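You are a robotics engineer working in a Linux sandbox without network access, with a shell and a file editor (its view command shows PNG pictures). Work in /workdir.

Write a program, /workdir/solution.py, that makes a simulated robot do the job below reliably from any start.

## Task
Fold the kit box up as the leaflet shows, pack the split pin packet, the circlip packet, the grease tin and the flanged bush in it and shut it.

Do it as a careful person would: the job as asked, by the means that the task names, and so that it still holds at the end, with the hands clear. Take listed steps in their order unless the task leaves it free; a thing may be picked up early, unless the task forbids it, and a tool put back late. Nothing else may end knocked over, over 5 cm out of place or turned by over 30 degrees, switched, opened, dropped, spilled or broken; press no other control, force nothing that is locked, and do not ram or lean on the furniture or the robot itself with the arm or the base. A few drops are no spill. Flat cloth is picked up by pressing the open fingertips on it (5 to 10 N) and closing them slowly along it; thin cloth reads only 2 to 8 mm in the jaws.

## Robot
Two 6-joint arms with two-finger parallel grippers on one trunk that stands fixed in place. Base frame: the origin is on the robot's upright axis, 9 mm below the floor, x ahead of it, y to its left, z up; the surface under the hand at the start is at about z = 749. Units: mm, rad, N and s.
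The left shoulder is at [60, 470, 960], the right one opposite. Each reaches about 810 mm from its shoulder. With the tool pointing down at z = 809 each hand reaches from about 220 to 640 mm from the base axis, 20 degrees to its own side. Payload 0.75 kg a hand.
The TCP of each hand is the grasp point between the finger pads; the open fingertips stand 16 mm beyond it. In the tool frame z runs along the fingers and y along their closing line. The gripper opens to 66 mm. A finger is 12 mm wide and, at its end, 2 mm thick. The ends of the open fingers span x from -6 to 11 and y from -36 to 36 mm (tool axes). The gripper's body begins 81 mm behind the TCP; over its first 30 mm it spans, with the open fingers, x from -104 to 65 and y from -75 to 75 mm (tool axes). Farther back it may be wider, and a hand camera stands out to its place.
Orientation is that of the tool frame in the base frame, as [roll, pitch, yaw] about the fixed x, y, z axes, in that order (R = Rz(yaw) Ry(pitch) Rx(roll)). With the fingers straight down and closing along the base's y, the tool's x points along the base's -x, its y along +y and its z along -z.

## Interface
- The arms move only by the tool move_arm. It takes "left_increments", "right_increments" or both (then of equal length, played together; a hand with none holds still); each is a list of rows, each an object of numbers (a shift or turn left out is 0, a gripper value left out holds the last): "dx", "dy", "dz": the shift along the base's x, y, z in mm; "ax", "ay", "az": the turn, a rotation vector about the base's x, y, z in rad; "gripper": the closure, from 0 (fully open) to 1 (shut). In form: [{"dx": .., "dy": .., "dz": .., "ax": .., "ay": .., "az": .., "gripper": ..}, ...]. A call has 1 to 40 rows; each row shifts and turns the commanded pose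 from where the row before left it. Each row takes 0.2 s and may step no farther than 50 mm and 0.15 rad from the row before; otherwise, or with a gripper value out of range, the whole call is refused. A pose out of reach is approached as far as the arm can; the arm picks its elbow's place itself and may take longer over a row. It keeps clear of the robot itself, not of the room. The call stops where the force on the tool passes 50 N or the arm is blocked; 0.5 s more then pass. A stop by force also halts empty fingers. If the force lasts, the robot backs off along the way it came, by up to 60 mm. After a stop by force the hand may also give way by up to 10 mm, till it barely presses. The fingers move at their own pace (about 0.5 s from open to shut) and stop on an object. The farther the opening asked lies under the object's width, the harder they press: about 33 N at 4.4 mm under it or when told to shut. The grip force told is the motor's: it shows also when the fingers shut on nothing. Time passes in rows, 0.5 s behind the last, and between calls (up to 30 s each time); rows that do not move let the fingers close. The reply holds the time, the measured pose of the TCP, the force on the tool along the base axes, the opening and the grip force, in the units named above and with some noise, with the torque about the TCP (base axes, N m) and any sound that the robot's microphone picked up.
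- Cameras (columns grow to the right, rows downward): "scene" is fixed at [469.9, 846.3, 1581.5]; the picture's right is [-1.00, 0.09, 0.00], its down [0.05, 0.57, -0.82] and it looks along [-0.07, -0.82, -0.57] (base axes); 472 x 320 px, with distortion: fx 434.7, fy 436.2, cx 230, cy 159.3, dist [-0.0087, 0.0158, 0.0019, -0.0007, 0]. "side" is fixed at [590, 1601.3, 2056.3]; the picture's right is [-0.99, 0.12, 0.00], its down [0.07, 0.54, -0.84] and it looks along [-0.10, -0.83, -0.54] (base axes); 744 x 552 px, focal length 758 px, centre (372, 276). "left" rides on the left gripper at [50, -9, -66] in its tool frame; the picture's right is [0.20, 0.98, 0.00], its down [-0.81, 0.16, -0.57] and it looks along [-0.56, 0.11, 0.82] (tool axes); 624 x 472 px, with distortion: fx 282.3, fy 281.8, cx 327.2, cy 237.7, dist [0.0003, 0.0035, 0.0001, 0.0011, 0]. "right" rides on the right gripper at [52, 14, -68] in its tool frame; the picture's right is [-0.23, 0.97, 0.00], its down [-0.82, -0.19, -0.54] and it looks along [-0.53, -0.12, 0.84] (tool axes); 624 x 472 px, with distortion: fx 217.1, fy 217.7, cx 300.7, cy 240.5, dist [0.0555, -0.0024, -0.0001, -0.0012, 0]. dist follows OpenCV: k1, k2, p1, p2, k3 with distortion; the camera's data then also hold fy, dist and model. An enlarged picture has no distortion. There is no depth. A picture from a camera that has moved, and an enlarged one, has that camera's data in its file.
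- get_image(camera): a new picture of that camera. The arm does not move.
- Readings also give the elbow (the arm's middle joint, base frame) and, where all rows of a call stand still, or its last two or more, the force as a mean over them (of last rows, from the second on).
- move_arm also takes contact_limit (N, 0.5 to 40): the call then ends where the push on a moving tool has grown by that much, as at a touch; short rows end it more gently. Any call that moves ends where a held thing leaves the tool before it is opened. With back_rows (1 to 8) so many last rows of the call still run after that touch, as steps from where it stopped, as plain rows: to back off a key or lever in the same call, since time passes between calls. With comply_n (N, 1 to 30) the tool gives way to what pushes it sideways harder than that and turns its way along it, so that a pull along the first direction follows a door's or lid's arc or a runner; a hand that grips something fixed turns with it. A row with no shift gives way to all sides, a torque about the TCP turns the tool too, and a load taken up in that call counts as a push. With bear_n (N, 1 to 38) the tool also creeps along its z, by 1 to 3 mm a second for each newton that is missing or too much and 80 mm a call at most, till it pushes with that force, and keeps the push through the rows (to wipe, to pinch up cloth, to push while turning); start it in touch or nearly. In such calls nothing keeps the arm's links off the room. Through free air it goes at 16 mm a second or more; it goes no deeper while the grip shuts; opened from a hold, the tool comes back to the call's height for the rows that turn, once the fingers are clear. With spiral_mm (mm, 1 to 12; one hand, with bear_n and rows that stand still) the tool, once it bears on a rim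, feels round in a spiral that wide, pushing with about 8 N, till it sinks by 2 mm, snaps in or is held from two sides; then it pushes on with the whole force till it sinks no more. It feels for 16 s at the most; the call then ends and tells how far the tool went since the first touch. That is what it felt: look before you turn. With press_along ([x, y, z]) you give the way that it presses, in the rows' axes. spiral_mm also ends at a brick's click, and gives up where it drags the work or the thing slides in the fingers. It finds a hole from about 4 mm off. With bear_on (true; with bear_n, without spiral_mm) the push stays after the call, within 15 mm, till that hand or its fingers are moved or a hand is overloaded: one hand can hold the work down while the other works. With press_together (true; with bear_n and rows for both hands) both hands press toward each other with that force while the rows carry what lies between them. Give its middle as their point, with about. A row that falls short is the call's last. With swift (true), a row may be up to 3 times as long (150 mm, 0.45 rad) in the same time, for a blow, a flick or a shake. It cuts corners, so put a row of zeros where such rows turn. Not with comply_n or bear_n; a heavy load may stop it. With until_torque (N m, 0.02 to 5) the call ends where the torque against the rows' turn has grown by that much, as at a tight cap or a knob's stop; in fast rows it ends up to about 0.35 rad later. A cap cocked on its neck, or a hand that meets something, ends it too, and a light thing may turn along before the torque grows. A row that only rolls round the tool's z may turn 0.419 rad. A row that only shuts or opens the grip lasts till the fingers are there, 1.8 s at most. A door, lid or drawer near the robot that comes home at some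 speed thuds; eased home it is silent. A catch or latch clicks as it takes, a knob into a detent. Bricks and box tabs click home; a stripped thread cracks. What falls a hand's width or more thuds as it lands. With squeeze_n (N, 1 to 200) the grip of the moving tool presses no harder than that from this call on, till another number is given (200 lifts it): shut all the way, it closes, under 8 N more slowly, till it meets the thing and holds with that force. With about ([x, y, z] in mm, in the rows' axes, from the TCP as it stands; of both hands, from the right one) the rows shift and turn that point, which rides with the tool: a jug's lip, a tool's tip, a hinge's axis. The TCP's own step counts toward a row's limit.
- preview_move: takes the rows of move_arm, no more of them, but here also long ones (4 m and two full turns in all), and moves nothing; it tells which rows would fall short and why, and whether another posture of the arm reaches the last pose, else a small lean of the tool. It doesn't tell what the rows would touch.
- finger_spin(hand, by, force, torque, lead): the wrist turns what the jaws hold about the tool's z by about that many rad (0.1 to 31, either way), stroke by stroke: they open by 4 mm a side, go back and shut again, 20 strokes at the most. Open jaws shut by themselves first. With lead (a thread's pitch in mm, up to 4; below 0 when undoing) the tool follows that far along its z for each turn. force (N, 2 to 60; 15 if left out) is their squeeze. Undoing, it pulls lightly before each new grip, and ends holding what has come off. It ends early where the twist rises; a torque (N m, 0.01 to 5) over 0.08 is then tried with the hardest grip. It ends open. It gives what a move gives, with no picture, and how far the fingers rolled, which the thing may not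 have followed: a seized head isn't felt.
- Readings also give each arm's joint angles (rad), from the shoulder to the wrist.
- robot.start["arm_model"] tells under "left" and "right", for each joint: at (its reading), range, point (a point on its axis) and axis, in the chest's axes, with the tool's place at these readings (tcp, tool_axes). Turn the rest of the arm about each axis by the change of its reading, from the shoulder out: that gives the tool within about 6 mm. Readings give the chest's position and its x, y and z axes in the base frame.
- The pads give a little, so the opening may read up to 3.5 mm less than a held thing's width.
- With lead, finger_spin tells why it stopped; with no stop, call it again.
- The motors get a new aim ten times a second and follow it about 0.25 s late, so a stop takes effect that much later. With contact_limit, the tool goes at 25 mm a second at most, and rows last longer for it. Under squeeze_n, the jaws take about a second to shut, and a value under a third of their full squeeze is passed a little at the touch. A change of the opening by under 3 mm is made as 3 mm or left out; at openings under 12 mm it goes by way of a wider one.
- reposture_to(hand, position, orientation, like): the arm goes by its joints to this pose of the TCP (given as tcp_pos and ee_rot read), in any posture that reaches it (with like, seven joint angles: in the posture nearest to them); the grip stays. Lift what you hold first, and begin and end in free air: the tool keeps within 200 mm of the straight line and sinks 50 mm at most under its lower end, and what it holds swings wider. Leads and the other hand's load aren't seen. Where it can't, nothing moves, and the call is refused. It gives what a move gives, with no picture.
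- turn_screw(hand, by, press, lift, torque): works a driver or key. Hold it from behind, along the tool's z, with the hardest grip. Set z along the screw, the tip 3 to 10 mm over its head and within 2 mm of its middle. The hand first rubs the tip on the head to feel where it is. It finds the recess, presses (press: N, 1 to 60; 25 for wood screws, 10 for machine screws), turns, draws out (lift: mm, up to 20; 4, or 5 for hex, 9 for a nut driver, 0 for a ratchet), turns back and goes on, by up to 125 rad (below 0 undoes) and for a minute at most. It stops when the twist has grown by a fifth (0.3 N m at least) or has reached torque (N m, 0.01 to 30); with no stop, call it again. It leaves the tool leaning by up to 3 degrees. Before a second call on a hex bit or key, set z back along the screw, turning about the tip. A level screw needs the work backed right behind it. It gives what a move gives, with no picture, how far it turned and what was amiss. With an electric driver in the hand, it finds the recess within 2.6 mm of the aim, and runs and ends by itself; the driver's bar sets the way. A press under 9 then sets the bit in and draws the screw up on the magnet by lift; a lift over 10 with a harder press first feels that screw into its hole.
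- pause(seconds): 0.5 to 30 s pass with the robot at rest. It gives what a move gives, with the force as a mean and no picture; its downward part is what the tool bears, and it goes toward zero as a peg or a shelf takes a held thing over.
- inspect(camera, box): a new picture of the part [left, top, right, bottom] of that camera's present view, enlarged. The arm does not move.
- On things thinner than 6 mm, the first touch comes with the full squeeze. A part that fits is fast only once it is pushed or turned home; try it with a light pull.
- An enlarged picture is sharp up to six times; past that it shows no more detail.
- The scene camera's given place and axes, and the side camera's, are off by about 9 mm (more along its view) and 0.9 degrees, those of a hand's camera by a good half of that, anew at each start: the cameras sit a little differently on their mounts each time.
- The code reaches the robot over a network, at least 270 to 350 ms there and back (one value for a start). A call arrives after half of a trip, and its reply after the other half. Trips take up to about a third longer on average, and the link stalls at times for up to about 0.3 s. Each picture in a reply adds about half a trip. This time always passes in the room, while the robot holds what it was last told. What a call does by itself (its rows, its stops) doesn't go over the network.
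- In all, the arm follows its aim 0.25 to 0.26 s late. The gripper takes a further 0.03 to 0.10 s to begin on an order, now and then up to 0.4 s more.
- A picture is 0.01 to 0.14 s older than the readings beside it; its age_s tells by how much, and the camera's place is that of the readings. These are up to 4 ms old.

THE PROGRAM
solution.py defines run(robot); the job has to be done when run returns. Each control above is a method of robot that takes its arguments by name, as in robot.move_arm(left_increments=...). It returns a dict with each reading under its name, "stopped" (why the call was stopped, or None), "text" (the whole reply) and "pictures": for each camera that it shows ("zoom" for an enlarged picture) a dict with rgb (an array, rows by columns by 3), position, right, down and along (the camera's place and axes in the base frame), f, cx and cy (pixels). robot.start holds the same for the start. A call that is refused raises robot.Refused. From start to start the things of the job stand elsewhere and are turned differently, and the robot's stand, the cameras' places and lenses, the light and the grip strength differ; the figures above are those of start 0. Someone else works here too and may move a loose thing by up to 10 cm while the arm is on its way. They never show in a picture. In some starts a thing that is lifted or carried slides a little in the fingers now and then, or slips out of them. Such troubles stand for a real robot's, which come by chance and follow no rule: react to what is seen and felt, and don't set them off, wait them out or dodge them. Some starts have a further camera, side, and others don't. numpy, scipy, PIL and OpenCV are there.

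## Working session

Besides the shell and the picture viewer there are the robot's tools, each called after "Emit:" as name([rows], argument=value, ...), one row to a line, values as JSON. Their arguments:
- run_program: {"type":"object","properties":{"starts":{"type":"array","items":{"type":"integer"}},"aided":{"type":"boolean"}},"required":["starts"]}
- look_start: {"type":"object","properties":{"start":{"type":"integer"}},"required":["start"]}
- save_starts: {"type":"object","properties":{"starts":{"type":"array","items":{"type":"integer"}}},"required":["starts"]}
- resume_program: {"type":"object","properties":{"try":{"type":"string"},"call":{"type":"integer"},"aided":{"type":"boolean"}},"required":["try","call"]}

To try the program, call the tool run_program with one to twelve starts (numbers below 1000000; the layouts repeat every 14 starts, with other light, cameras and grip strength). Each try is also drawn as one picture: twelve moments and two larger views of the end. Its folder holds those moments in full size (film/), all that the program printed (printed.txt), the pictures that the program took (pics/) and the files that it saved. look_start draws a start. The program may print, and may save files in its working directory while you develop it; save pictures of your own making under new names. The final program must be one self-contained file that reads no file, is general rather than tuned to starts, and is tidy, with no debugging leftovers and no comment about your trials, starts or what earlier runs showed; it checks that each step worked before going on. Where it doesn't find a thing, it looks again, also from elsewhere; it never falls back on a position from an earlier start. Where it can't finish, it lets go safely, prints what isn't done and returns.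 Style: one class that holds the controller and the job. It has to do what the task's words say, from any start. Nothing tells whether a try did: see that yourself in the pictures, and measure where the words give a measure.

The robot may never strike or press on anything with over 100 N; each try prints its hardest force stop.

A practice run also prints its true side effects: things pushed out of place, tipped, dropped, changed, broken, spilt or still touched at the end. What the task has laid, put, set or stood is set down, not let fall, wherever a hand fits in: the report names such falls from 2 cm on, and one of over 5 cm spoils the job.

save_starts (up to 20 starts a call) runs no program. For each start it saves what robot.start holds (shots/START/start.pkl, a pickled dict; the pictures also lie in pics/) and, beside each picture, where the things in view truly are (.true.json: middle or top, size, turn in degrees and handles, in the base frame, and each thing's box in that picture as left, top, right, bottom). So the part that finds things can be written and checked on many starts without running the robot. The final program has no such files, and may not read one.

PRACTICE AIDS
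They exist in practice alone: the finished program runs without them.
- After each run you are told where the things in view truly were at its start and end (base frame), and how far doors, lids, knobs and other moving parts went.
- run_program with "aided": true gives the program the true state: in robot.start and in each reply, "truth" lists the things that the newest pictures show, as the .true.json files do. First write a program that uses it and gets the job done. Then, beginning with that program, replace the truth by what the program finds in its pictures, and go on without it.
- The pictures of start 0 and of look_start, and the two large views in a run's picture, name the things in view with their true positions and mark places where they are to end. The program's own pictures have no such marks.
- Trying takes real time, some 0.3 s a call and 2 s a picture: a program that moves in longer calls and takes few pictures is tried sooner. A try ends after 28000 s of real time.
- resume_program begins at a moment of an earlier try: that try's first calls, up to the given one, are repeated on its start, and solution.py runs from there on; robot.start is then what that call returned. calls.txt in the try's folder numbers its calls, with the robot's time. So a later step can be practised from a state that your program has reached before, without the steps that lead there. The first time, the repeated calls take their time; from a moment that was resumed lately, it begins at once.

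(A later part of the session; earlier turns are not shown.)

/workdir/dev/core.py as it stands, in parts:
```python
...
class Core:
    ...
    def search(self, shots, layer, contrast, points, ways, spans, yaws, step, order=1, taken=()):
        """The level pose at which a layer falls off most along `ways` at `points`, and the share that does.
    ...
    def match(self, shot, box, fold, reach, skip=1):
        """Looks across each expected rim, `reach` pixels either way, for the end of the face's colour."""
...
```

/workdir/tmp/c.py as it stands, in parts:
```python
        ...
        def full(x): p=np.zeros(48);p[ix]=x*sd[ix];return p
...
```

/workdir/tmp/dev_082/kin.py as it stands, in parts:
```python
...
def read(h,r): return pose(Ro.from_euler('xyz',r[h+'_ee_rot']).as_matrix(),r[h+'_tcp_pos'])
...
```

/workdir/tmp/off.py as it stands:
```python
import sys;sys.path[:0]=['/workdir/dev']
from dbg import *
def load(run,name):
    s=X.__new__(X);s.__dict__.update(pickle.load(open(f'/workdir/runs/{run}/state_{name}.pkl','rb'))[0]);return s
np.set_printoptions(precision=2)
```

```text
truly, at the end (base frame, mm): kit box middle [417.0, -162.0, 733.0], turned -167.0 degrees; split pin packet middle [493.0, 189.0, 745.0], turned -153.0 degrees; kit box inside top [418.0, -164.0, 734.0], turned -167.0 degrees; circlip packet middle [491.0, 112.0, 744.0], turned 10.0 degrees; grease tin middle [369.0, 119.0, 743.0], turned 94.0 degrees; flanged bush middle [357.0, 216.0, 744.0], turned -6.0 degrees; kit box right back ear middle [354.0, -260.0, 763.0], turned to 64.3 degrees (shut 90.0, open 0.0); kit box inner wall middle [396.0, -73.0, 805.0], turned to 1.4 degrees (shut 90.0, open 0.0); kit box left back ear middle [515.0, -215.0, 764.0], turned to 78.8 degrees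 (shut 90.0, open 0.0); kit box right side middle [312.0, -187.0, 756.0], turned to 73.8 degrees (shut 90.0, open 0.0); kit box back wall middle [440.0, -256.0, 733.0], turned to 0.0 degrees (shut 90.0, open 0.0); kit box right front ear middle [323.0, -114.0, 764.0], turned to 89.6 degrees (shut 90.0, open 0.0); kit box wall top middle [395.0, -69.0, 778.0], turned to 39.0 degrees (shut 90.0, open 0.0); kit box left side middle [523.0, -137.0, 756.0], turned to 73.8 degrees (shut 90.0, open 0.0); kit box front wall middle [398.0, -80.0, 754.0], turned to 59.0 degrees (shut 90.0, open 0.0); kit box lid middle [461.0, -344.0, 733.0], turned to -0.0 degrees (shut 90.0, open 0.0)
truly, parts that move: kit box front wall turns from 90 (shut) to 0 (open) degrees: -0 at the start, -1.1 to 102.8 on the way, 59 at the end; kit box wall top turns from 90 (shut) to 0 (open) degrees: -0 at the start, -0.1 to 69.7 on the way, 39 at the end; kit box left side turns from 90 (shut) to 0 (open) degrees: 0 at the start, 0 to 136.6 on the way, 73.8 at the end; kit box left front ear turns from 90 (shut) to 0 (open) degrees: -0 at the start, -2.9 to 150.4 on the way, 89.6 at the end; kit box inner wall turns from 90 (shut) to 0 (open) degrees: -0 at the start, -0.2 to 12.5 on the way, 1.4 at the end; kit box back wall turns from 90 (shut) to 0 (open) degrees: -0 at the start, -0.6 to 0.5 on the way, 0 at the end; kit box right side turns from 90 (shut) to 0 (open) degrees: 0 at the start, 0 to 136.1 on the way, 73.8 at the end; kit box right front ear turns from 90 (shut) to 0 (open) degrees: -0 at the start, -2.3 to 150.4 on the way, 89.6 at the end
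lock the front wall: a move was stopped in row 8 (right hand): the force on the tool passed its limit at 64 N
lock the front wall: a move was stopped in row 9 (right hand): the force on the tool passed its limit at 59 N
lock the front wall: a move was stopped in row 9 (right hand): the force on the tool passed its limit at 65 N
ERROR SystemError('enough') [('run', 7), ('go', 128), ('work', 1199), ('begin', 126)]

start 189: the program ran to its end; ended at 1817 s after 801 calls; force stops 1, the hardest at 51 N; side effects: none; picture: runs/084_start189/film.png
truly, at the start (base frame, mm): kit box middle [355.0, -266.0, 735.0], turned -106.0 degrees; split pin packet middle [442.0, 47.0, 747.0], turned -49.0 degrees; kit box inside top [356.0, -266.0, 736.0], turned -106.0 degrees; circlip packet middle [422.0, -54.0, 746.0], turned -52.0 degrees; grease tin middle [350.0, 63.0, 746.0], turned 75.0 degrees; flanged bush middle [318.0, -21.0, 747.0], turned -143.0 degrees; service kit tray middle [393.0, 4.0, 740.0], turned -103.0 degrees; kit box left front ear middle [295.0, -118.0, 735.0], turned to -0.0 degrees (shut 90.0, open 0.0); kit box left side middle [389.0, -144.0, 735.0], turned to 0.0 degrees (shut 90.0, open 0.0); kit box back wall middle [447.0, -292.0, 735.0], turned to -0.0 degrees (shut 90.0, open 0.0); kit box right side middle [320.0, -387.0, 735.0], turned to 0.0 degrees (shut 90.0, open 0.0); kit box right back ear middle [412.0, -413.0, 735.0], turned to 0.0 degrees (shut 90.0, open 0.0); kit box front wall middle [262.0, -240.0, 735.0], turned to -0.0 degrees (shut 90.0, open 0.0); kit box wall top middle [235.0, -232.0, 735.0], turned to -0.0 degrees (shut 90.0, open 0.0); kit box right front ear middle [227.0, -360.0, 735.0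], turned to -0.0 degrees (shut 90.0, open 0.0); kit box left back ear middle [481.0, -171.0, 735.0], turned to 0.0 degrees (shut 90.0, open 0.0)
truly, at the end (base frame, mm): kit box middle [334.0, -229.0, 735.0], turned -130.0 degrees; split pin packet middle [300.0, -275.0, 746.0], turned 133.0 degrees; kit box inside top [336.0, -230.0, 736.0], turned -130.0 degrees; circlip packet middle [370.0, -194.0, 745.0], turned -33.0 degrees; grease tin middle [319.0, -218.0, 745.0], turned 150.0 degrees; flanged bush middle [356.0, -249.0, 746.0], turned 7.0 degrees; kit box right back ear middle [339.0, -330.0, 760.0], turned to 89.4 degrees (shut 90.0, open 0.0); kit box right lid wing middle [276.0, -305.0, 766.0], turned to 96.5 degrees (shut 90.0, open 0.0); kit box lid middle [340.0, -234.0, 784.0], turned to 92.2 degrees (shut 90.0, open 0.0); kit box right side middle [269.0, -307.0, 760.0], turned to 89.2 degrees (shut 90.0, open 0.0); kit box back wall middle [390.0, -276.0, 760.0], turned to 87.4 degrees (shut 90.0, open 0.0); kit box wall top middle [282.0, -185.0, 784.0], turned to 89.5 degrees (shut 90.0, open 0.0); kit box right front ear middle [235.0, -241.0, 760.0], turned to 89.6 degrees (shut 90.0, open 0.0); kit box left back ear middle [434.0, -216.0, 760.0], turned to 89.4 degrees (shut 90.0, open 0.0); kit box lid flap middle [288.0, -190.0, 765.0], turned to 87.3 degrees (shut 90.0, open 0.0); kit box inner wall middle [285.0, -188.0, 760.0], turned to 89.7 degrees (shut 90.0, open 0.0)
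truly, parts that move: kit box left front ear turns from 90 (shut) to 0 (open) degrees: -0 at the start, -4.1 to 137.1 on the way, 89.6 at the end; kit box left side turns from 90 (shut) to 0 (open) degrees: 0 at the start, 0 to 137.5 on the way, 89.2 at the end; kit box back wall turns from 90 (shut) to 0 (open) degrees: -0 at the start, -0.7 to 90.5 on the way, 87.4 at the end; kit box right side turns from 90 (shut) to 0 (open) degrees: 0 at the start, 0 to 136.5 on the way, 89.2 at the end; kit box right back ear turns from 90 (shut) to 0 (open) degrees: 0 at the start, -2.9 to 138.4 on the way, 89.4 at the end; kit box front wall turns from 90 (shut) to 0 (open) degrees: -0 at the start, -0.6 to 92.7 on the way, 89.4 at the end; kit box wall top turns from 90 (shut) to 0 (open) degrees: -0 at the start, -0.1 to 97 on the way, 89.5 at the end; kit box right front ear turns from 90 (shut) to 0 (open) degrees: -0 at the start, -2.7 to 137.4 on the way, 89.6 at the end
lock the front wall: a move was stopped in row 10 (right hand): the force on the tool passed its limit at 51 N
DONE {'Rbe': 89, 'Rw': 96, 'lid': 92, 'Rs': 89, 'back': 87, 'top': 90, 'Rfe': 90, 'Lbe': 89, 'flap': 87, 'inner': 90}

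start 193: the program ran to its end; ended at 1654 s after 639 calls; force stops 2, the hardest at 58 N; side effects: kit box is still touched; picture: runs/084_start193/film.png
truly, at the start (base frame, mm): kit box middle [343.0, -208.0, 732.0], turned -101.0 degrees; split pin packet middle [404.0, 72.0, 742.0], turned 59.0 degrees; kit box inside top [345.0, -208.0, 733.0], turned -101.0 degrees; circlip packet middle [377.0, -19.0, 744.0], turned -24.0 degrees; grease tin middle [310.0, 96.0, 743.0], turned 131.0 degrees; flanged bush middle [276.0, 2.0, 743.0], turned 149.0 degrees; service kit tray middle [333.0, 54.0, 737.0], turned -103.0 degrees; kit box left front ear middle [271.0, -66.0, 732.0], turned to -0.0 degrees (shut 90.0, open 0.0); kit box left side middle [366.0, -84.0, 732.0], turned to 0.0 degrees (shut 90.0, open 0.0); kit box right side middle [320.0, -332.0, 732.0], turned to 0.0 degrees (shut 90.0, open 0.0); kit box right back ear middle [414.0, -350.0, 732.0], turned to 0.0 degrees (shut 90.0, open 0.0); kit box back wall middle [438.0, -226.0, 732.0], turned to -0.0 degrees (shut 90.0, open 0.0); kit box right front ear middle [224.0, -314.0, 732.0], turned to -0.0 degrees (shut 90.0, open 0.0); kit box right lid wing middle [508.0, -357.0, 732.0], turned to 0.0 degrees (shut 90.0, open 0.0); kit box front wall middle [248.0, -190.0, 732.0], turned to -0.0 degrees (shut 90.0, open 0.0); kit box lid middle [527.0, -243.0, 732.0], turned to 0.0 degrees (shut 90.0, open 0.0)
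truly, at the end (base frame, mm): kit box middle [358.0, -236.0, 732.0], turned -166.0 degrees; split pin packet middle [405.0, 80.0, 742.0], turned 61.0 degrees; kit box inside top [359.0, -238.0, 733.0], turned -166.0 degrees; circlip packet middle [381.0, -7.0, 744.0], turned -22.0 degrees; grease tin middle [310.0, 102.0, 743.0], turned 134.0 degrees; flanged bush middle [280.0, 5.0, 743.0], turned 152.0 degrees; kit box back wall middle [382.0, -330.0, 732.0], turned to 0.0 degrees (shut 90.0, open 0.0); kit box right back ear middle [298.0, -327.0, 762.0], turned to 78.7 degrees (shut 90.0, open 0.0); kit box right side middle [254.0, -262.0, 756.0], turned to 76.7 degrees (shut 90.0, open 0.0); kit box left front ear middle [420.0, -157.0, 762.0], turned to 101.6 degrees (shut 90.0, open 0.0); kit box right front ear middle [266.0, -195.0, 762.0], turned to 100.6 degrees (shut 90.0, open 0.0); kit box inner wall middle [336.0, -145.0, 781.0], turned to 4.8 degrees (shut 90.0, open 0.0); kit box front wall middle [336.0, -146.0, 744.0], turned to 31.1 degrees (shut 90.0, open 0.0); kit box wall top middle [332.0, -128.0, 760.0], turned to 94.3 degrees (shut 90.0, open 0.0); kit box left back ear middle [455.0, -288.0, 762.0], turned to 79.1 degrees (shut 90.0, open 0.0); kit box left side middle [463.0, -210.0, 756.0], turned to 76.5 degrees (shut 90.0, open 0.0)
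truly, parts that move: kit box left front ear turns from 90 (shut) to 0 (open) degrees: -0 at the start, -2.3 to 169.5 on the way, 101.6 at the end; kit box left side turns from 90 (shut) to 0 (open) degrees: 0 at the start, 0 to 136.3 on the way, 76.5 at the end; kit box right side turns from 90 (shut) to 0 (open) degrees: 0 at the start, 0 to 136.8 on the way, 76.7 at the end; kit box right back ear turns from 90 (shut) to 0 (open) degrees: 0 at the start, -3 to 137.2 on the way, 78.7 at the end; kit box back wall turns from 90 (shut) to 0 (open) degrees: -0 at the start, -0.6 to 0.7 on the way, 0 at the end; kit box right front ear turns from 90 (shut) to 0 (open) degrees: -0 at the start, -2.9 to 169.5 on the way, 100.6 at the end; kit box right lid wing turns from 90 (shut) to 0 (open) degrees: 0 at the start, 0 to 1 on the way, 1 at the end; kit box front wall turns from 90 (shut) to 0 (open) degrees: -0 at the start, -1.2 to 125.9 on the way, 31.1 at the end
lock the front wall: a move was stopped in row 7 (right hand): the force on the tool passed its limit at 54 N
lock the front wall: the tabs did not click
lock the front wall: the front wall is not up
ERROR SystemError('enough') [('run', 7), ('go', 128), ('work', 1199), ('begin', 126)]

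start 195: the program ran to its end; ended at 1345 s after 541 calls; force stops 4, the hardest at 67 N; side effects: none; picture: runs/084_start195/film.png
truly, at the start (base frame, mm): kit box middle [362.0, -285.0, 732.0], turned -101.0 degrees; split pin packet middle [444.0, 26.0, 744.0], turned -66.0 degrees; kit box inside top [364.0, -285.0, 733.0], turned -101.0 degrees; circlip packet middle [462.0, -73.0, 743.0], turned 149.0 degrees; grease tin middle [371.0, 33.0, 743.0], turned -152.0 degrees; flanged bush middle [349.0, -57.0, 743.0], turned -143.0 degrees; kit box back wall middle [457.0, -304.0, 732.0], turned to -0.0 degrees (shut 90.0, open 0.0); kit box front wall middle [268.0, -265.0, 732.0], turned to -0.0 degrees (shut 90.0, open 0.0); kit box right side middle [337.0, -408.0, 732.0], turned to 0.0 degrees (shut 90.0, open 0.0); kit box wall top middle [241.0, -260.0, 732.0], turned to -0.0 degrees (shut 90.0, open 0.0); kit box left side middle [387.0, -161.0, 732.0], turned to 0.0 degrees (shut 90.0, open 0.0); kit box right back ear middle [431.0, -427.0, 732.0], turned to 0.0 degrees (shut 90.0, open 0.0); kit box right front ear middle [242.0, -389.0, 732.0], turned to -0.0 degrees (shut 90.0, open 0.0); kit box inner wall middle [214.0, -254.0, 732.0], turned to -0.0 degrees (shut 90.0, open 0.0); kit box left back ear middle [481.0, -180.0, 732.0], turned to 0.0 degrees (shut 90.0, open 0.0); kit box left front ear middle [292.0, -142.0, 732.0], turned to -0.0 degrees (shut 90.0, open 0.0)
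truly, at the end (base frame, mm): kit box middle [434.0, -242.0, 732.0], turned -101.0 degrees; split pin packet middle [444.0, 26.0, 744.0], turned -66.0 degrees; kit box inside top [436.0, -242.0, 733.0], turned -101.0 degrees; circlip packet middle [462.0, -73.0, 743.0], turned 149.0 degrees; grease tin middle [371.0, 33.0, 743.0], turned -152.0 degrees; flanged bush middle [349.0, -57.0, 743.0], turned -143.0 degrees; kit box inner wall middle [344.0, -224.0, 799.0], turned to 1.5 degrees (shut 90.0, open 0.0); kit box right back ear middle [492.0, -333.0, 760.0], turned to 79.0 degrees (shut 90.0, open 0.0); kit box right side middle [415.0, -345.0, 756.0], turned to 81.2 degrees (shut 90.0, open 0.0); kit box left back ear middle [521.0, -178.0, 760.0], turned to 79.4 degrees (shut 90.0, open 0.0); kit box wall top middle [335.0, -223.0, 773.0], turned to 55.8 degrees (shut 90.0, open 0.0); kit box right front ear middle [348.0, -303.0, 760.0], turned to 80.5 degrees (shut 90.0, open 0.0); kit box left side middle [454.0, -138.0, 756.0], turned to 81.0 degrees (shut 90.0, open 0.0); kit box back wall middle [529.0, -260.0, 732.0], turned to 0.0 degrees (shut 90.0, open 0.0); kit box front wall middle [349.0, -225.0, 751.0], turned to 51.7 degrees (shut 90.0, open 0.0); kit box left front ear middle [377.0, -152.0, 760.0], turned to 80.3 degrees (shut 90.0, open 0.0)
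truly, parts that move: kit box back wall turns from 90 (shut) to 0 (open) degrees: -0 at the start, -0.7 to 0.5 on the way, 0 at the end; kit box front wall turns from 90 (shut) to 0 (open) degrees: -0 at the start, -0.1 to 91.2 on the way, 51.7 at the end; kit box right side turns from 90 (shut) to 0 (open) degrees: 0 at the start, 0 to 136.7 on the way, 81.2 at the end; kit box wall top turns from 90 (shut) to 0 (open) degrees: -0 at the start, -0.1 to 96.7 on the way, 55.8 at the end; kit box left side turns from 90 (shut) to 0 (open) degrees: 0 at the start, 0 to 136.4 on the way, 81 at the end; kit box right back ear turns from 90 (shut) to 0 (open) degrees: 0 at the start, -3.2 to 137.5 on the way, 79 at the end; kit box right front ear turns from 90 (shut) to 0 (open) degrees: -0 at the start, -3.1 to 138.4 on the way, 80.5 at the end; kit box inner wall turns from 90 (shut) to 0 (open) degrees: -0 at the start, -0 to 13 on the way, 1.5 at the end
lock the front wall: a move was stopped in row 9 (right hand): the force on the tool passed its limit at 55 N
lock the front wall: a move was stopped in row 8 (right hand): the force on the tool passed its limit at 55 N
lock the front wall: a move was stopped in row 9 (right hand): the force on the tool passed its limit at 52 N
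ERROR SystemError('enough') [('run', 7), ('go', 128), ('work', 1199), ('begin', 126)]
```

```bash
cd /workdir
cat > tmp/lk.py <<'E'
import sys,re
run=sys.argv[1];n=int(sys.argv[2])
for s in sys.argv[3:]:
    t=open(f'/workdir/runs/{run}_start{s}/full.txt').read()
    parts=re.split(r'(?m)^STEP ',t);P=[p for p in parts if 'lock the front' in p[:25]]
    print('==',s)
    for l in P[n].splitlines()[1:]:
        if re.search(r'front:|hook|ridge|lock the|SOUND',l) or ('look' in l and seen): print(re.sub(r' t0| g0|y-?0 ',' ',l)[:190]);seen=True
        elif 'look' in l or 'carried' in l or 'move to' in l: pass
        if 'lock the' in l: break
        if 'choose' in l: seen=False if 'choose l' in l else globals().get('seen',False)
        if 'move to' in l: seen=False
    print([l.strip()[7:] for l in P[n].splitlines() if 'choose' in l][-6:])
E
python tmp/lk.py 084 0 173 195 180 171
```

```text
== 173
[355] front: box[-1 1 0]  t0 front=59 inner=6 top=69 | l [-84.9 -56.7 77.5] e[ 0.1 -3.3 -5.2] F[ 2 -7 8] w66  | r [21.1 11.6 3.6] e[ 1.1 1.6 -0.7] F[ 4 4 26] w66 
[356] front: box[-1 1 0]  t0 Lfe=104 Rfe=104 front=76 top=83 | l [-84.9 -38. 74.3] e[ 0.1 -3.6 -2.1] F[ 2 -5 17] w65  | r [21.1 11.6 3.5] e[ 1.1 1.6 -0.8] F[ 2 4 28] w66 
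[357] front: box[-1 1 0]  t0 Lfe=114 Ls=83 Rfe=115 Rs=83 front=83 | l [-84.8 -31.6 73.5] e[0.2 0.8 0.6] F[ 0 -2 15] w65  | r [21. 11.5 3.6] e[ 1. 1.5 -0.7] F[ 3 5 29] w66 
[358] front: box[-1 1 0]  t0 top=85 | l [-84.2 -32. 73.1] e[ 0.6 -0.4 -0.4] F[ 0 -2 14] w65  | r [21.1 11.5 3.6] e[ 1.1 1.5 -0.7] F[ 4 5 27] w66 
[364] look 0.60 BAD Lfe 80/114 BAD top 101/85 BAD Rfe 80/115: box[0 0 0] y1 
[364] front: box[0 0 0] y1  | l [-83.5 -32.9 73. ] e[ 0.9 -0.5 -0.5] F[ 1 -2 15] w65 
[370] hook: box[0 0 0] y1  Ls=88 Rs=88 top=89 | r [ 70.5 -59.8 48.8] e[0.5 0.5 2.2] F[ 1 1 11] w57 g1 | l [-83.3 -33.1 71.5] e[ 1.1 -0.7 -2. ] F[-1 2 12] w64 
[371] hook: box[0 0 0] y1  Lfe=118 Ls=90 Rfe=119 Rs=90 front=85 inner=8 | r [ 70.3 -54.4 48.2] e[ 0.3 -4. 3.8] F[-4 -6 9] w43 g9
[375] look 0.58 BAD Rfe 95/120 BAD Lfe 84/118 BAD inner 28/8 BAD top 75/91 BAD front 111/85: box[0 0 0]  t0
lock the front wall: a move was stopped in row 9 (right hand): the force on the tool passed its limit at 66 N
["r (('side', 1), 40, 1, 0) platform 9", 'r (-1, 70, -10, 0) limits 13', 'l (-85, 35, 0, -10, 0) card 10', 'r ((20, 10), 15, 60, 180) thing 16', 'r (-1, 70, -10, 0) limits 13', 'r (0, 0)  18']
== 195
[322] front: box[-1 1 0]  t0 Lfe=81 front=60 inner=4 top=81 | l [-76.9 -58.2 75. ] e[-1.1 -4.9 -6.7] F[-3 -8 7] w66  | r [22.4 38.8 2.1] e[ 2.4 -1.2 -0.9] F[ 1 2 25] w65 
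[323] front: box[-1 1 0]  t0 Lfe=113 Ls=81 Rfe=111 Rs=81 front=83 | l [-77.3 -37.4 74.9] e[-1.5 -1.7 -0.6] F[-2 -4 17] w64  | r [22.5 38.8 2. ] e[ 2.5 -1.2 -1. ] F[ 1 5 27] w65 
[324] front: box[-1 1 0]  t0 Lfe=121 Ls=84 Rfe=120 Rs=84 front=88 | l [-77.5 -32.4 74.1] e[-1.8 1.5 2.3] F[ 4 -1 15] w64  | r [22.5 38.8 2. ] e[ 2.5 -1.2 -1. ] F[ 1 2 28] w65 
[325] front: box[-1 1 0]  t0 top=83 | l [-77.8 -33.1 73.7] e[-0.3 -0.7 -0.4] F[ 2 -1 14] w64  | r [22.4 38.8 2. ] e[ 2.4 -1.2 -1. ] F[ 1 2 29] w65 
[330] look 0.58 BAD Lfe 80/120 BAD inner 12/4 BAD top 105/84 BAD front 106/88 BAD Rfe 80/118: box[-1 0 0]  t0
[330] front: box[-1 0 0]  t0 | l [-78.4 -33.2 73.8] e[-0.5 -0.5 -0.3] F[ 2 -1 13] w64 
[334] hook: box[-3 0 0]  t0 Lfe=119 Ls=91 Rfe=118 Rs=90 top=90 | r [ 54.8 -61.8 45.6] e[ 1.3 -1.4 -1. ] F[-1 -1 5] w56  | l [-79.8 -32.9 71.9] e[-1.9 -0.2 -2.2] F[ 4 1 10] w65 
[335] hook: box[-6 2 0] y1  inner=6 | r [ 52. -51.4 45.7] e[-0. -0.8 1.3] F[ 4 -6 15] w42 g8
[338] look 0.60 BAD Rfe 88/116 BAD Lfe 90/118 BAD top 73/91 BAD inner 24/6: box[-2 0 0]  t0
lock the front wall: a move was stopped in row 8 (right hand): the force on the tool passed its limit at 67 N
['l (-85, 35, 10, -20, -10) platform 5', 'r ((20, 40), 0, -60, 0)  18', 'l (-85, 30, 0, -20, -10) limits 5', 'r ((20, 40), 0, -60, 0) thing 17', 'r (-1, 55, 0, 8) limits 12', 'r (0, 0)  18']
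== 180
[335] front: box[1 0 0]  t0 Lfe=84 Rfe=84 front=71 top=40 | l [-80.3 -60. 74. ] e[-0. -6.2 -8.7] F[ 2 -8 6] w66  | r [21.2 11.8 3.5] e[ 1.2 1.8 -0.8] F[ 1 3 29] w66 
[336] front: box[1 0 0]  t0 Lfe=105 Rfe=104 front=93 top=46 | l [-80.1 -39.3 74.7] e[ 0.2 -4.5 -1.8] F[ 1 -4 18] w65  | r [21.1 11.8 3.5] e[ 1.1 1.8 -0.8] F[ 2 4 26] w66 
[337] front: box[1 0 0]  t0 Lfe=124 Ls=72 Rfe=137 Rs=76 front=98 top=52 | l [-80.2 -34.2 73.8] e[ 0.1 -1.3 1. ] F[ 1 -5 18] w65  | r [21.2 11.8 3.4] e[ 1.2 1.8 -0.8] F[ 1 3 28] w66 
[338] front: box[1 0 0]  t0 Lfe=122 Ls=70 Rfe=131 Rs=74 | l [-79.9 -34.5 73.6] e[ 0.3 -0.3 -0.2] F[ 0 -1 13] w65  | r [21.1 11.8 3.5] e[ 1.1 1.8 -0.8] F[ 2 5 30] w66 
[344] look 0.68 BAD Lfe 78/121 BAD Rfe 94/126: box[0 0 0]  t0 Rfe=126 Rs=73 top=50
[344] front: box[0 0 0]  t0 | l [-79.9 -34.9 73.7] e[ 0.6 -0.5 -0.1] F[ 0 0 14] w65 
[350] hook: box[0 0 0]  t0 Lfe=130 Ls=77 Rfe=129 Rs=77 front=97 inner=10 top=61 | r [ 69.1 -61.2 55.5] e[-0.9 -1. 8.9] F[ 6 2 22] w56 g3 | l [-79.6 -35.7 72.9] e[ 1. -1.4 -0.9] F[ 0 1 12] w6
[351] hook: box[ 0 -1 0] y-1  Lfe=132 Rfe=131 top=64 | r [ 68.4 -55. 56. ] e[-1.6 -4.7 11.6] F[ 4 -2 18] w40 
[355] look 0.61 BAD Rfe 96/132 BAD Lfe 94/132 BAD top 53/65 BAD inner 29/10: box[0 0 0]  t0 Ls=79 Rs=79
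lock the front wall: a move was stopped in row 9 (right hand): the force on the tool passed its limit at 65 N
['l (-85, 35, 0, -10, 0) thing 8', 'r ((20, 10), 15, 60, 180) card 15', 'l (-85, 35, 0, -10, -10) thing 8', 'r ((20, 10), 15, 60, 180) thing 13', 'r (-1, 70, -10, 0) platform 12', 'r (0, 0)  18']
== 171
[360] front: box[-1 1 0]  t0 Lfe=85 Ls=76 Rfe=85 Rs=77 front=74 top=33 | l [-81.1 -60.1 78.8] e[-0.4 -3.6 -7.2] F[ 0 -9 8] w66  | r [-19.5 13.6 4.4] e[0.9 3.4 0.1] F[ 3 3 24] w66 
[361] front: box[-1 1 0]  t0 Lfe=119 Rfe=120 front=96 top=29 | l [-81.8 -44.7 73.4] e[-1. -6.7 -6.9] F[-1 -8 19] w65  | r [-19.5 13.8 4.3] e[0.8 3.5 0. ] F[ 1 2 25] w66 
[362] front: box[-1 1 0]  t0 Lfe=145 Ls=71 Rfe=150 Rs=73 front=102 | l [-81.9 -39.5 73.1] e[-1. -3.4 -3.7] F[ 1 -8 18] w65  | r [-19.5 13.8 4.3] e[ 0.8 3.5 -0. ] F[ 2 2 26] w66 
[363] front: box[-1 1 0]  t0 Lfe=110 Rfe=111 Rs=71 front=96 top=36 | l [-82.1 -45.4 60.1] e[ -0.3 -5.9 -13. ] F[ 0 -4 10] w66  | r [-19.5 13.8 4.3] e[0.8 3.5 0. ] F[ 3 4 28] w66 
lock the front wall: the finger is not on the front wall
['r (1, 70, 10, 0) thing 9', 'l (-85, 35, 10, -10, -10) thing 5', 'r (0, 0)  18']
```

```bash
cd /workdir; cat > tmp/lk2.py <<'E'
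import sys,re,glob
for run in sys.argv[1:]:
  for d in sorted(glob.glob(f'/workdir/runs/{run}_start*')):
    st={};out=None;n=0
    for l in open(d+'/full.txt'):
        if l.startswith('STEP'):
            if out: print(out)
            out=f'{run}/{d[-3:]}:' if 'lock the' in l else None;k=0
        if l.startswith('['):
            st.update({a:int(b) for a,b in re.findall(r'(\w+)=(-?\d+)',l)})
            m=re.match(r'\[\d+\] (front|hook)',l)
            if out and m:
                k+=m[1]=='hook'
                if k<=3: out+=' %s%d/%d/%d e%d s%d'%(m[1][0].upper(),st.get('front',0),st.get('top',0),st.get('inner',0),max(st['Lfe'],st['Rfe']),st['Ls'])
        elif out and 'click' in l and 'SOUND' in l and 'CLICK' not in out: out+=' CLICK'
        elif out and l.startswith('lock'): out+=' X '+l[21:].strip()[-22:]
    if out: print(out)
E
python tmp/lk2.py 081 082 084 | cut -c1-230
```

```text
081/154: F33/52/3 e80 s82 F90/60/3 e102 s82 F81/63/3 e90 s82 H81/60/67 e90 s90 H91/87/62 e92 s90 H91/68/112 e90 s90 CLICK
081/156: F26/47/1 e80 s82 F90/56/5 e102 s80 F86/56/5 e95 s80 H89/98/24 e93 s90 H89/98/52 e93 s90 H89/70/110 e91 s90 CLICK
081/157: F24/51/4 e80 s82 F89/58/4 e100 s80 H85/88/33 e94 s92 H89/96/54 e90 s90 H89/70/110 e90 s90 CLICK
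081/158: F27/51/1 e80 s81 F89/57/4 e101 s79 H86/86/36 e94 s92 H89/96/56 e90 s90 H90/70/110 e90 s90 CLICK
081/160: F28/52/3 e80 s82 F85/62/6 e98 s80 F90/62/6 e105 s80 F82/66/6 e93 s80 H84/84/37 e93 s91 H90/98/52 e91 s91 H90/70/110 e91 s91 CLICK
081/161: F35/49/3 e80 s82 F93/41/3 e104 s79 X ssed its limit at 51 N
081/161: F79/39/30 e87 s79 F90/39/38 e97 s79 H90/54/68 e95 s85 H90/57/94 e92 s87 H90/63/113 e92 s87 X the tabs did not click
081/161: F59/40/70 e86 s82 F64/40/70 e92 s82 F70/40/70 e100 s84 F74/40/70 e105 s86 F74/40/70 e107 s86 H82/40/94 e89 s90 H90/51/103 e92 s87 H90/61/118 e90 s87 CLICK
081/163: F22/55/4 e80 s82 F90/57/4 e102 s79 F84/59/4 e93 s79 H84/76/50 e89 s90 H91/97/50 e92 s90 H91/69/111 e92 s90 CLICK
081/164: F26/54/4 e80 s79 F83/64/7 e96 s79 F90/64/7 e107 s79 F93/64/7 e111 s82 F93/70/7 e112 s82 H91/70/46 e104 s92 H91/96/54 e90 s90 H91/70/110 e90 s90 CLICK
081/165: F25/40/4 e80 s81 F88/52/6 e98 s78 F82/52/6 e89 s78 H85/94/14 e94 s91 X ssed its limit at 54 N
081/165: F69/60/5 e84 s77 F87/68/5 e104 s80 H87/82/36 e97 s92 H90/96/55 e90 s90 H90/72/108 e90 s90 CLICK
081/167: F22/47/4 e81 s78 F85/58/4 e96 s78 H80/77/42 e91 s91 X ssed its limit at 54 N
081/167: F64/56/22 e83 s79 F82/58/22 e98 s79 H82/66/60 e90 s90 H90/87/66 e90 s90 H90/70/111 e90 s88 X its': 168, 'wrist': 4}
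081/167: F54/47/63 e85 s81 F62/47/63 e95 s81 F71/47/63 e105 s86 F78/49/63 e113 s90 F72/49/66 e100 s90 H38/56/64 e81 s86 H36/52/61 e78 s81 H36/73/33 e78 s81 X form': 17, 'wrist': 4}
081/167: F53/46/60 e82 s80 F53/46/60 e82 s80 F66/46/60 e101 s80 H33/52/66 e78 s84 H22/50/66 e76 s81 H4/47/46 e76 s81 X right hand has no hold
081/167: F36/51/63 e84 s76 F48/51/63 e100 s76 F59/51/63 e116 s80 F24/49/66 e79 s80 F24/49/66 e79 s80 X e front wall is not up
081/167: F34/52/62 e82 s76 F44/52/62 e93 s76 F57/52/62 e112 s81 X left hand cannot reach
082/169: F25/44/3 e80 s81 F87/53/3 e97 s78 F80/53/3 e87 s78 F90/53/3 e101 s78 F93/61/3 e110 s80 H91/85/10 e106 s90 H91/90/12 e104 s92 H91/98/51 e90 s92 CLICK
082/173: F26/61/4 e79 s82 F83/68/6 e98 s82 H81/83/16 e98 s87 H84/92/13 e99 s91 X ssed its limit at 51 N
082/173: F67/70/21 e86 s80 F80/68/21 e102 s80 H80/68/34 e102 s85 H80/78/32 e100 s90 H83/80/32 e93 s90 CLICK
082/175: F32/48/3 e80 s82 F92/32/2 e97 s78 F82/32/2 e88 s78 X e front wall is not up
082/175: F78/32/2 e86 s76 F95/56/2 e112 s76 F89/56/4 e103 s76 F83/56/4 e92 s76 H91/77/14 e106 s87 H91/75/24 e106 s87 H91/98/51 e90 s89 CLICK
082/176: F24/56/4 e81 s82 F86/61/4 e97 s80 F81/62/4 e90 s80 H83/91/12 e95 s90 H91/96/10 e95 s90 H91/98/53 e92 s90 CLICK
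082/177: F21/58/4 e80 s81 F83/67/4 e97 s79 F74/71/5 e86 s79 F80/71/5 e94 s79 H77/93/14 e94 s90 H77/93/16 e94 s90 H79/90/19 e91 s90 X  does not come upright
082/177: F69/58/8 e84 s78 F83/67/8 e97 s80 H80/92/14 e93 s90 H80/90/18 e93 s90 H80/90/18 e91 s90 X  does not come upright
082/177: F68/59/8 e84 s78 F84/66/8 e98 s80 H81/92/14 e94 s90 H81/92/18 e94 s90 H83/90/18 e90 s90 X ight hand cannot reach
082/177: F66/59/8 e84 s78 F81/65/8 e94 s78 H77/90/18 e93 s90 H77/88/21 e93 s90 H79/88/21 e90 s90 X  does not come upright
082/177: F68/64/10 e84 s78 F85/64/10 e102 s78 H82/92/16 e96 s91 H82/89/22 e93 s91 H82/89/22 e89 s91 CLICK
082/178: F32/42/4 e80 s81 F90/52/4 e100 s79 F84/52/4 e91 s79 H89/85/13 e99 s89 H90/92/10 e99 s89 H90/98/51 e92 s89 CLICK
082/179: F29/55/1 e80 s82 F76/75/8 e94 s80 X left hand cannot reach
082/179: F69/42/1 e84 s77 F94/49/1 e108 s77 F99/57/1 e146 s75 F96/48/1 e115 s71 H96/62/6 e125 s76 H96/67/6 e129 s79 H96/71/6 e131 s79 X  does not come upright
082/179: F73/42/1 e86 s81 F92/48/1 e100 s81 F84/52/1 e89 s81 H91/45/55 e96 s83 H91/56/55 e96 s85 H91/58/89 e92 s87 CLICK
082/180: F25/46/3 e80 s81 F87/55/3 e97 s79 F81/55/3 e88 s79 H83/90/12 e95 s90 H90/95/9 e95 s90 H90/98/50 e92 s90 CLICK
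082/181: F28/45/4 e80 s77 F86/57/6 e98 s77 H84/87/12 e98 s89 H90/91/9 e98 s91 H90/98/50 e92 s91 CLICK
082/189: F28/42/4 e79 s80 F91/45/4 e100 s77 F94/53/6 e108 s77 F91/51/6 e102 s77 F94/61/6 e117 s77 H94/61/17 e120 s81 X ssed its limit at 64 N
082/189: F75/35/10 e86 s76 F90/44/10 e99 s76 F92/48/14 e103 s78 F85/52/14 e93 s78 F91/52/14 e102 s80 H91/77/22 e100 s88 H91/86/22 e94 s88 H91/97/52 e90 s90 CLICK
082/193: F26/39/4 e80 s72 F85/52/6 e97 s72 F77/52/6 e86 s72 H79/92/15 e96 s91 H79/88/22 e96 s91 H81/86/29 e89 s91 X  does not come upright
082/193: F64/56/14 e83 s79 F77/62/14 e89 s79 X e front wall is not up
082/193: F67/60/14 e83 s79 F79/60/14 e93 s79 F86/63/14 e102 s79 F80/66/14 e95 s79 H36/91/21 e80 s82 H19/91/21 e80 s82 H40/53/14 e80 s82 X  does not come upright
082/193: F65/59/14 e83 s78 F88/59/14 e102 s78 H42/53/14 e80 s78 H42/53/14 e80 s78 H47/53/14 e80 s78 X  does not come upright
082/193: F64/64/14 e82 s78 F79/64/14 e96 s78 H79/86/24 e94 s91 H79/83/30 e94 s91 H79/83/30 e90 s91 X  does not come upright
082/193: F68/68/16 e84 s78 F82/68/16 e101 s78 H76/89/19 e93 s90 H76/89/19 e89 s90 H76/89/19 e89 s90 X  does not come upright X s now the measured one
082/195: F21/48/4 e80 s81 F81/64/7 e95 s78 H78/95/10 e95 s90 H78/92/14 e95 s90 H79/92/14 e95 s90 X  does not come upright
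082/195: F75/63/3 e86 s78 F87/71/3 e103 s82 F81/76/3 e96 s82 H70/95/12 e91 s90 H76/91/17 e96 s90 H91/87/12 e96 s90 CLICK
084/161: F76/37/2 e85 s76 F98/32/2 e131 s74 F103/32/2 e154 s72 F97/40/2 e113 s69 F97/40/2 e113 s69 H97/54/20 e127 s78 X ssed its limit at 50 N
084/161: F55/33/6 e86 s81 F55/33/6 e89 s92 X ssed its limit at 50 N
084/161: F80/33/6 e87 s80 F99/33/6 e144 s75 F102/33/6 e157 s75 F95/45/10 e113 s72 X  not on the front wall
084/161: F88/33/7 e96 s70 F101/33/7 e145 s70 F106/33/7 e156 s68 F106/33/7 e142 s64 F106/33/7 e142 s64 H106/57/12 e149 s64 H106/66/12 e160 s66 H107/112/14 e172 s66 X right hand has no hold
084/161:
084/163: F76/47/2 e86 s77 F94/54/2 e109 s77 F99/56/2 e138 s73 F99/54/2 e128 s73 F99/54/2 e124 s73 H97/62/10 e131 s77 H97/65/10 e133 s79 X ssed its limit at 64 N
084/163: F78/58/2 e86 s79 F93/66/2 e109 s82 F93/69/2 e109 s82 F93/71/2 e111 s82 F93/71/2 e111 s82 H93/89/9 e108 s92 H93/89/9 e108 s92 H90/97/52 e90 s92 CLICK
084/165: F74/38/1 e85 s78 F94/46/1 e110 s78 F99/46/1 e139 s71 F99/46/1 e129 s69 F99/46/1 e125 s69 H97/60/13 e130 s78 H97/64/13 e132 s80 X ssed its limit at 56 N
084/165: F78/52/2 e87 s80 F93/62/2 e108 s80 F93/69/2 e111 s82 F90/71/2 e106 s82 F90/71/2 e106 s82 H90/92/6 e103 s91 H90/94/8 e103 s91 H90/97/54 e90 s91 CLICK
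084/167: F73/42/1 e85 s77 F94/46/1 e109 s77 F102/49/1 e143 s67 F100/44/1 e127 s67 F100/44/1 e127 s67 H100/57/9 e138 s73 H100/59/9 e141 s73 X ssed its limit at 55 N
084/167: F88/35/1 e95 s75 F104/39/1 e146 s67 F110/39/1 e153 s64 F110/45/1 e148 s60 F110/45/1 e148 s60 H113/57/4 e150 s57 H115/63/4 e155 s57 H123/94/6 e170 s43 X the tabs did not click
084/168: F70/62/5 e84 s79 F87/67/5 e106 s79 F92/67/5 e113 s81 F92/67/5 e113 s81 F92/67/5 e113 s81 H92/88/8 e113 s91 H92/89/8 e113 s91 X ssed its limit at 52 N
084/168: F73/67/17 e91 s79 F84/86/19 e110 s91 F88/84/19 e113 s91 F88/84/19 e113 s89 F88/84/19 e113 s89 H88/84/19 e113 s89 H88/81/23 e113 s89 H89/97/53 e90 s89 CLICK
084/171: F74/33/1 e85 s76 F96/29/1 e120 s76 F102/29/1 e150 s71 F96/36/1 e111 s71 X  not on the front wall
084/171: F75/30/1 e85 s71 F96/40/1 e110 s71 F100/48/1 e130 s71 F100/48/1 e130 s68 F100/39/1 e130 s65 H100/57/10 e136 s73 H100/60/10 e139 s73 X ssed its limit at 57 N
084/171: F78/35/1 e86 s75 F97/55/1 e129 s75 F102/58/1 e151 s71 F102/53/1 e135 s69 F102/53/1 e132 s69 H102/60/8 e142 s73 H102/62/8 e145 s73 X ssed its limit at 62 N
084/171: F79/36/2 e88 s75 F100/34/2 e137 s71 F104/34/2 e151 s70 F97/41/2 e115 s70 X  not on the front wall
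084/171:
084/173: F59/69/6 e80 s79 F76/83/6 e104 s79 F83/83/6 e115 s83 F83/85/6 e115 s83 F83/85/6 e115 s83 H83/89/6 e115 s88 H85/89/8 e119 s90 X ssed its limit at 66 N
084/173: F61/86/4 e84 s81 F77/94/4 e108 s87 F85/94/4 e119 s92 F85/94/4 e119 s92 F85/96/4 e119 s92 H85/96/4 e117 s92 H85/93/7 e117 s92 X ssed its limit at 68 N
084/173: F66/84/3 e88 s79 F80/93/3 e111 s87 F88/93/3 e121 s91 F88/93/3 e121 s91 F88/93/3 e121 s91 H88/93/3 e119 s91 H88/93/3 e119 s91 X ssed its limit at 73 N
084/173: F70/82/2 e91 s79 F84/91/2 e112 s87 F91/91/2 e122 s92 F91/91/2 e122 s92 F91/91/2 e122 s92 H91/91/2 e122 s92 H91/91/2 e122 s92 X ssed its limit at 68 N
084/173:
084/177: F59/70/7 e80 s78 F76/86/7 e107 s81 F83/86/7 e117 s84 F83/86/7 e117 s84 F83/87/7 e117 s84 H80/96/7 e112 s91 H80/93/13 e112 s91 X ssed its limit at 60 N
084/180: F71/40/1 e84 s79 F93/46/1 e105 s79 F98/52/1 e137 s72 F98/52/1 e131 s70 F98/50/1 e126 s70 H97/61/10 e130 s77 H97/64/10 e132 s77 X ssed its limit at 65 N
084/180: F75/44/2 e86 s79 F94/61/2 e110 s79 F100/65/2 e140 s74 F100/62/2 e137 s74 F100/60/2 e137 s71 H100/63/6 e140 s74 H100/65/6 e142 s74 X ssed its limit at 64 N
084/180: F76/41/1 e86 s71 F96/58/1 e119 s74 F103/62/1 e146 s72 F103/58/1 e138 s69 F103/58/1 e138 s69 H103/62/5 e145 s72 H103/63/5 e147 s72 X ssed its limit at 59 N
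084/180: F73/39/2 e90 s69 F95/36/2 e108 s69 F101/36/2 e136 s67 F101/36/2 e136 s67 F101/36/2 e136 s67 H101/59/8 e143 s72 H101/61/8 e145 s72 X ssed its limit at 65 N
084/180:
084/189: F69/46/3 e84 s78 F83/68/7 e101 s78 F93/68/7 e115 s82 F93/70/7 e113 s82 F93/70/7 e113 s82 H93/70/19 e115 s86 H93/80/17 e115 s90 X ssed its limit at 51 N
084/189: F72/62/26 e87 s80 F84/62/26 e104 s82 F92/65/26 e114 s85 F92/65/26 e114 s85 F92/67/26 e114 s85 H92/67/28 e114 s87 H92/67/34 e114 s87 H92/97/52 e90 s89 CLICK
084/193: F72/38/2 e85 s73 F95/42/2 e115 s73 F100/47/2 e138 s69 F100/47/2 e131 s69 F100/47/2 e131 s69 H100/59/11 e134 s75 H100/62/11 e137 s75 X ssed its limit at 58 N
084/193: F77/38/-1 e86 s77 F97/57/-1 e133 s74 F102/57/-1 e143 s70 F102/57/-1 e137 s70 F102/57/-1 e137 s68 H102/58/7 e145 s72 H102/61/7 e148 s72 X ssed its limit at 54 N
084/193: F83/39/2 e90 s72 F99/54/2 e132 s72 F106/54/2 e149 s68 F106/54/2 e141 s66 F106/53/2 e141 s66 H108/69/4 e158 s66 H110/79/4 e160 s60 H126/96/0 e170 s40 X the tabs did not click
084/193: F64/104/3 e138 s83 F66/106/1 e145 s83 F66/106/1 e148 s85 F66/106/1 e146 s85 F19/96/6 e102 s76 X e front wall is not up
084/193:
084/195: F60/81/4 e81 s78 F83/81/4 e113 s81 F88/81/4 e121 s84 F88/83/4 e121 s84 F88/83/4 e121 s84 H88/90/4 e119 s91 H88/90/6 e119 s91 X ssed its limit at 67 N
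084/195: F67/80/2 e86 s79 F86/85/2 e114 s85 F88/93/3 e117 s91 F88/93/3 e117 s91 F88/93/3 e117 s91 H88/93/3 e117 s91 H88/93/5 e115 s91 X ssed its limit at 55 N
084/195: F69/81/1 e88 s79 F84/97/3 e112 s92 F88/94/3 e116 s90 F88/94/3 e116 s90 F88/94/3 e116 s90 H88/94/3 e116 s90 H88/94/3 e116 s90 X ssed its limit at 55 N
084/195: F74/78/1 e91 s79 F89/94/1 e115 s91 F91/92/1 e117 s91 F89/92/1 e115 s90 F89/92/1 e115 s90 H89/92/1 e115 s90 H89/92/4 e115 s90 X ssed its limit at 52 N
084/195:
```

```bash
cd /workdir
grep -l -E "e=-(1[0-9]|[2-9][0-9])" runs/0[1-4]*/printed.txt | head; grep -h -E "e=-([5-9]|[1-9][0-9])" runs/0[1-4]*/printed.txt | cut -c1-200 | head -30
```

```text
runs/024_start2/printed.txt
[112] 165: box[-1 -3 1] y0 t0 Ls=1 Rbe=-29 Rfe=-29 Rs=148 | r [56.1 0.8 21.2] e[-1. 0.8 8.3] F[11 0 25] w34
[113] 175: box[-1 -3 1] y0 t0 Ls=1 Rbe=-77 Rfe=-77 Rs=161 | r [53.5 0.8 15.8] e[-2.8 0.8 8. ] F[10 0 27] w33
[114] 180: box[-1 -3 1] y0 t0 Ls=1 Rbe=-79 Rfe=-79 Rs=162 | r [53.6 1. 15.5] e[-2.5 1. 10.3] F[12 0 44] w32
[116] up: box[-1 -3 1] y0 t0 Ls=1 Rbe=-41 Rfe=-41 Rs=92 | r [71. 0.9 76. ] e[ 0.7 0.9 -1.3] F[-2 -1 -2] w66
```

```bash
cd /workdir/tmp; grep -n "lock the front wall" -B3 -A3 dev_082/job.py; grep -n "def fold_front" -A8 dev_082/job.py; sed -n 497,525p dev_082/job.py; grep -n "F2\b\|F3\b" map.py | head -5
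```

```text
1167-            ('crease the front wall', kind.start_front,
1168-             [('platform', 96, -165, 194), ('platform', -120, -200, 280), ('edge', 0, -175, 0), (RIGHT, 0, -145, -565), (LEFT, -85, -150, -675)],
1169-             lambda: sum(self.fold[name] for name in FRONT) > 24),
1170:            ('lock the front wall', kind.fold_front,
1171-             [('platform', 96, -165, 198), ('platform', -120, -200, 245), (LEFT, -80, 0, -755), (RIGHT, 40, -70, -540)],
1172-             lambda: 'front' in self.fast),
1173-            panel(('wing', 1), kind.fold_wing, 87, ('platform', 138, 200, 260), (RIGHT, 0, 200, -440), ('leaflet', 138, 200, 70)),
755:    def fold_front(self):
756-        planned = self.box
757-        self.push_front()
758-        self.hook()
759-        self.press_ridge(planned)
760-
761-    def shut(self):
762-        self.clear(LEFT)
763-        self.lower_lid()
        self.tell('hook', RIGHT, LEFT)
        for force in (2, 4, 6):
            self.move(RIGHT, self.wanted(RIGHT), self.box @ tips[4], speed=10, push=force * self.box[:3, 1] - 8 * EZ, width=(self.width[RIGHT], 40))
            self.tell('hook', RIGHT)
            self.look({'front': 89, 'top': 75, 'inner': 28, ('front ear', 1): 90, ('front ear', -1): 90})
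            if (tips[4] - inv(self.box) @ self.tip(RIGHT))[1, 3] < 8:
                break
        else:
            raise RuntimeError('the front wall does not come upright')
        self.move(RIGHT, self.wanted(RIGHT), *self.box @ tips[5:7], speed=15, push=np.outer((8, 8, 3), -EZ) + self.box[:3, 1], width=(40, 36, 36))
        self.tell('hook', RIGHT)
        self.move(LEFT, backed(raised(self.wanted(LEFT), 15), 50), push=(0, 0, 0))
        tips = self.box @ tips
        self.move(RIGHT, tips[7], speed=20, width=0, push=-EZ)
        self.tell('hook', RIGHT)
        self.move(RIGHT, tips[8], speed=20)
        for _ in range(3):
            self.tell('hook', RIGHT)
            if self.dry or self.now['right_gripper_width'] < 14:
                break
            self.move(RIGHT, tips[9], tips[8], speed=20)
        self.check_grip(RIGHT, 7, 24)
        across = inv(self.box) @ tips[8]
        twist = pose(place=across[:3, 3]) @ pose(rz(-np.arctan(across[0, 1] / across[1, 1]))) @ pose(place=-across[:3, 3])
        self.look(PINCHED, self.box @ twist)

    def press_ridge(self, planned):
        """The left hand presses the pinched wall's tabs home; for want of room the right draws the box back first."""
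        for share in (.5, 1, None):
12:F2={**F1,**{e:80 for e in EARS}};F3={**F2,'front':90,'top':85,'inner':95,('front ear',1):90,('front ear',-1):90}
13:F4={**F3,('wing',1):97,('wing',-1):97};F5={**F4,'back':38,'lid':5,'flap':46}
18: start=(F2,lambda s:s.start_front()),
19: lock=({**F2,'top':32,'inner':4},lambda s:s.fold_front()),
20: Rw=(F3,lambda s:s.fold_wing(('wing',1))),Lw=(F3,lambda s:s.fold_wing(('wing',-1))),
```

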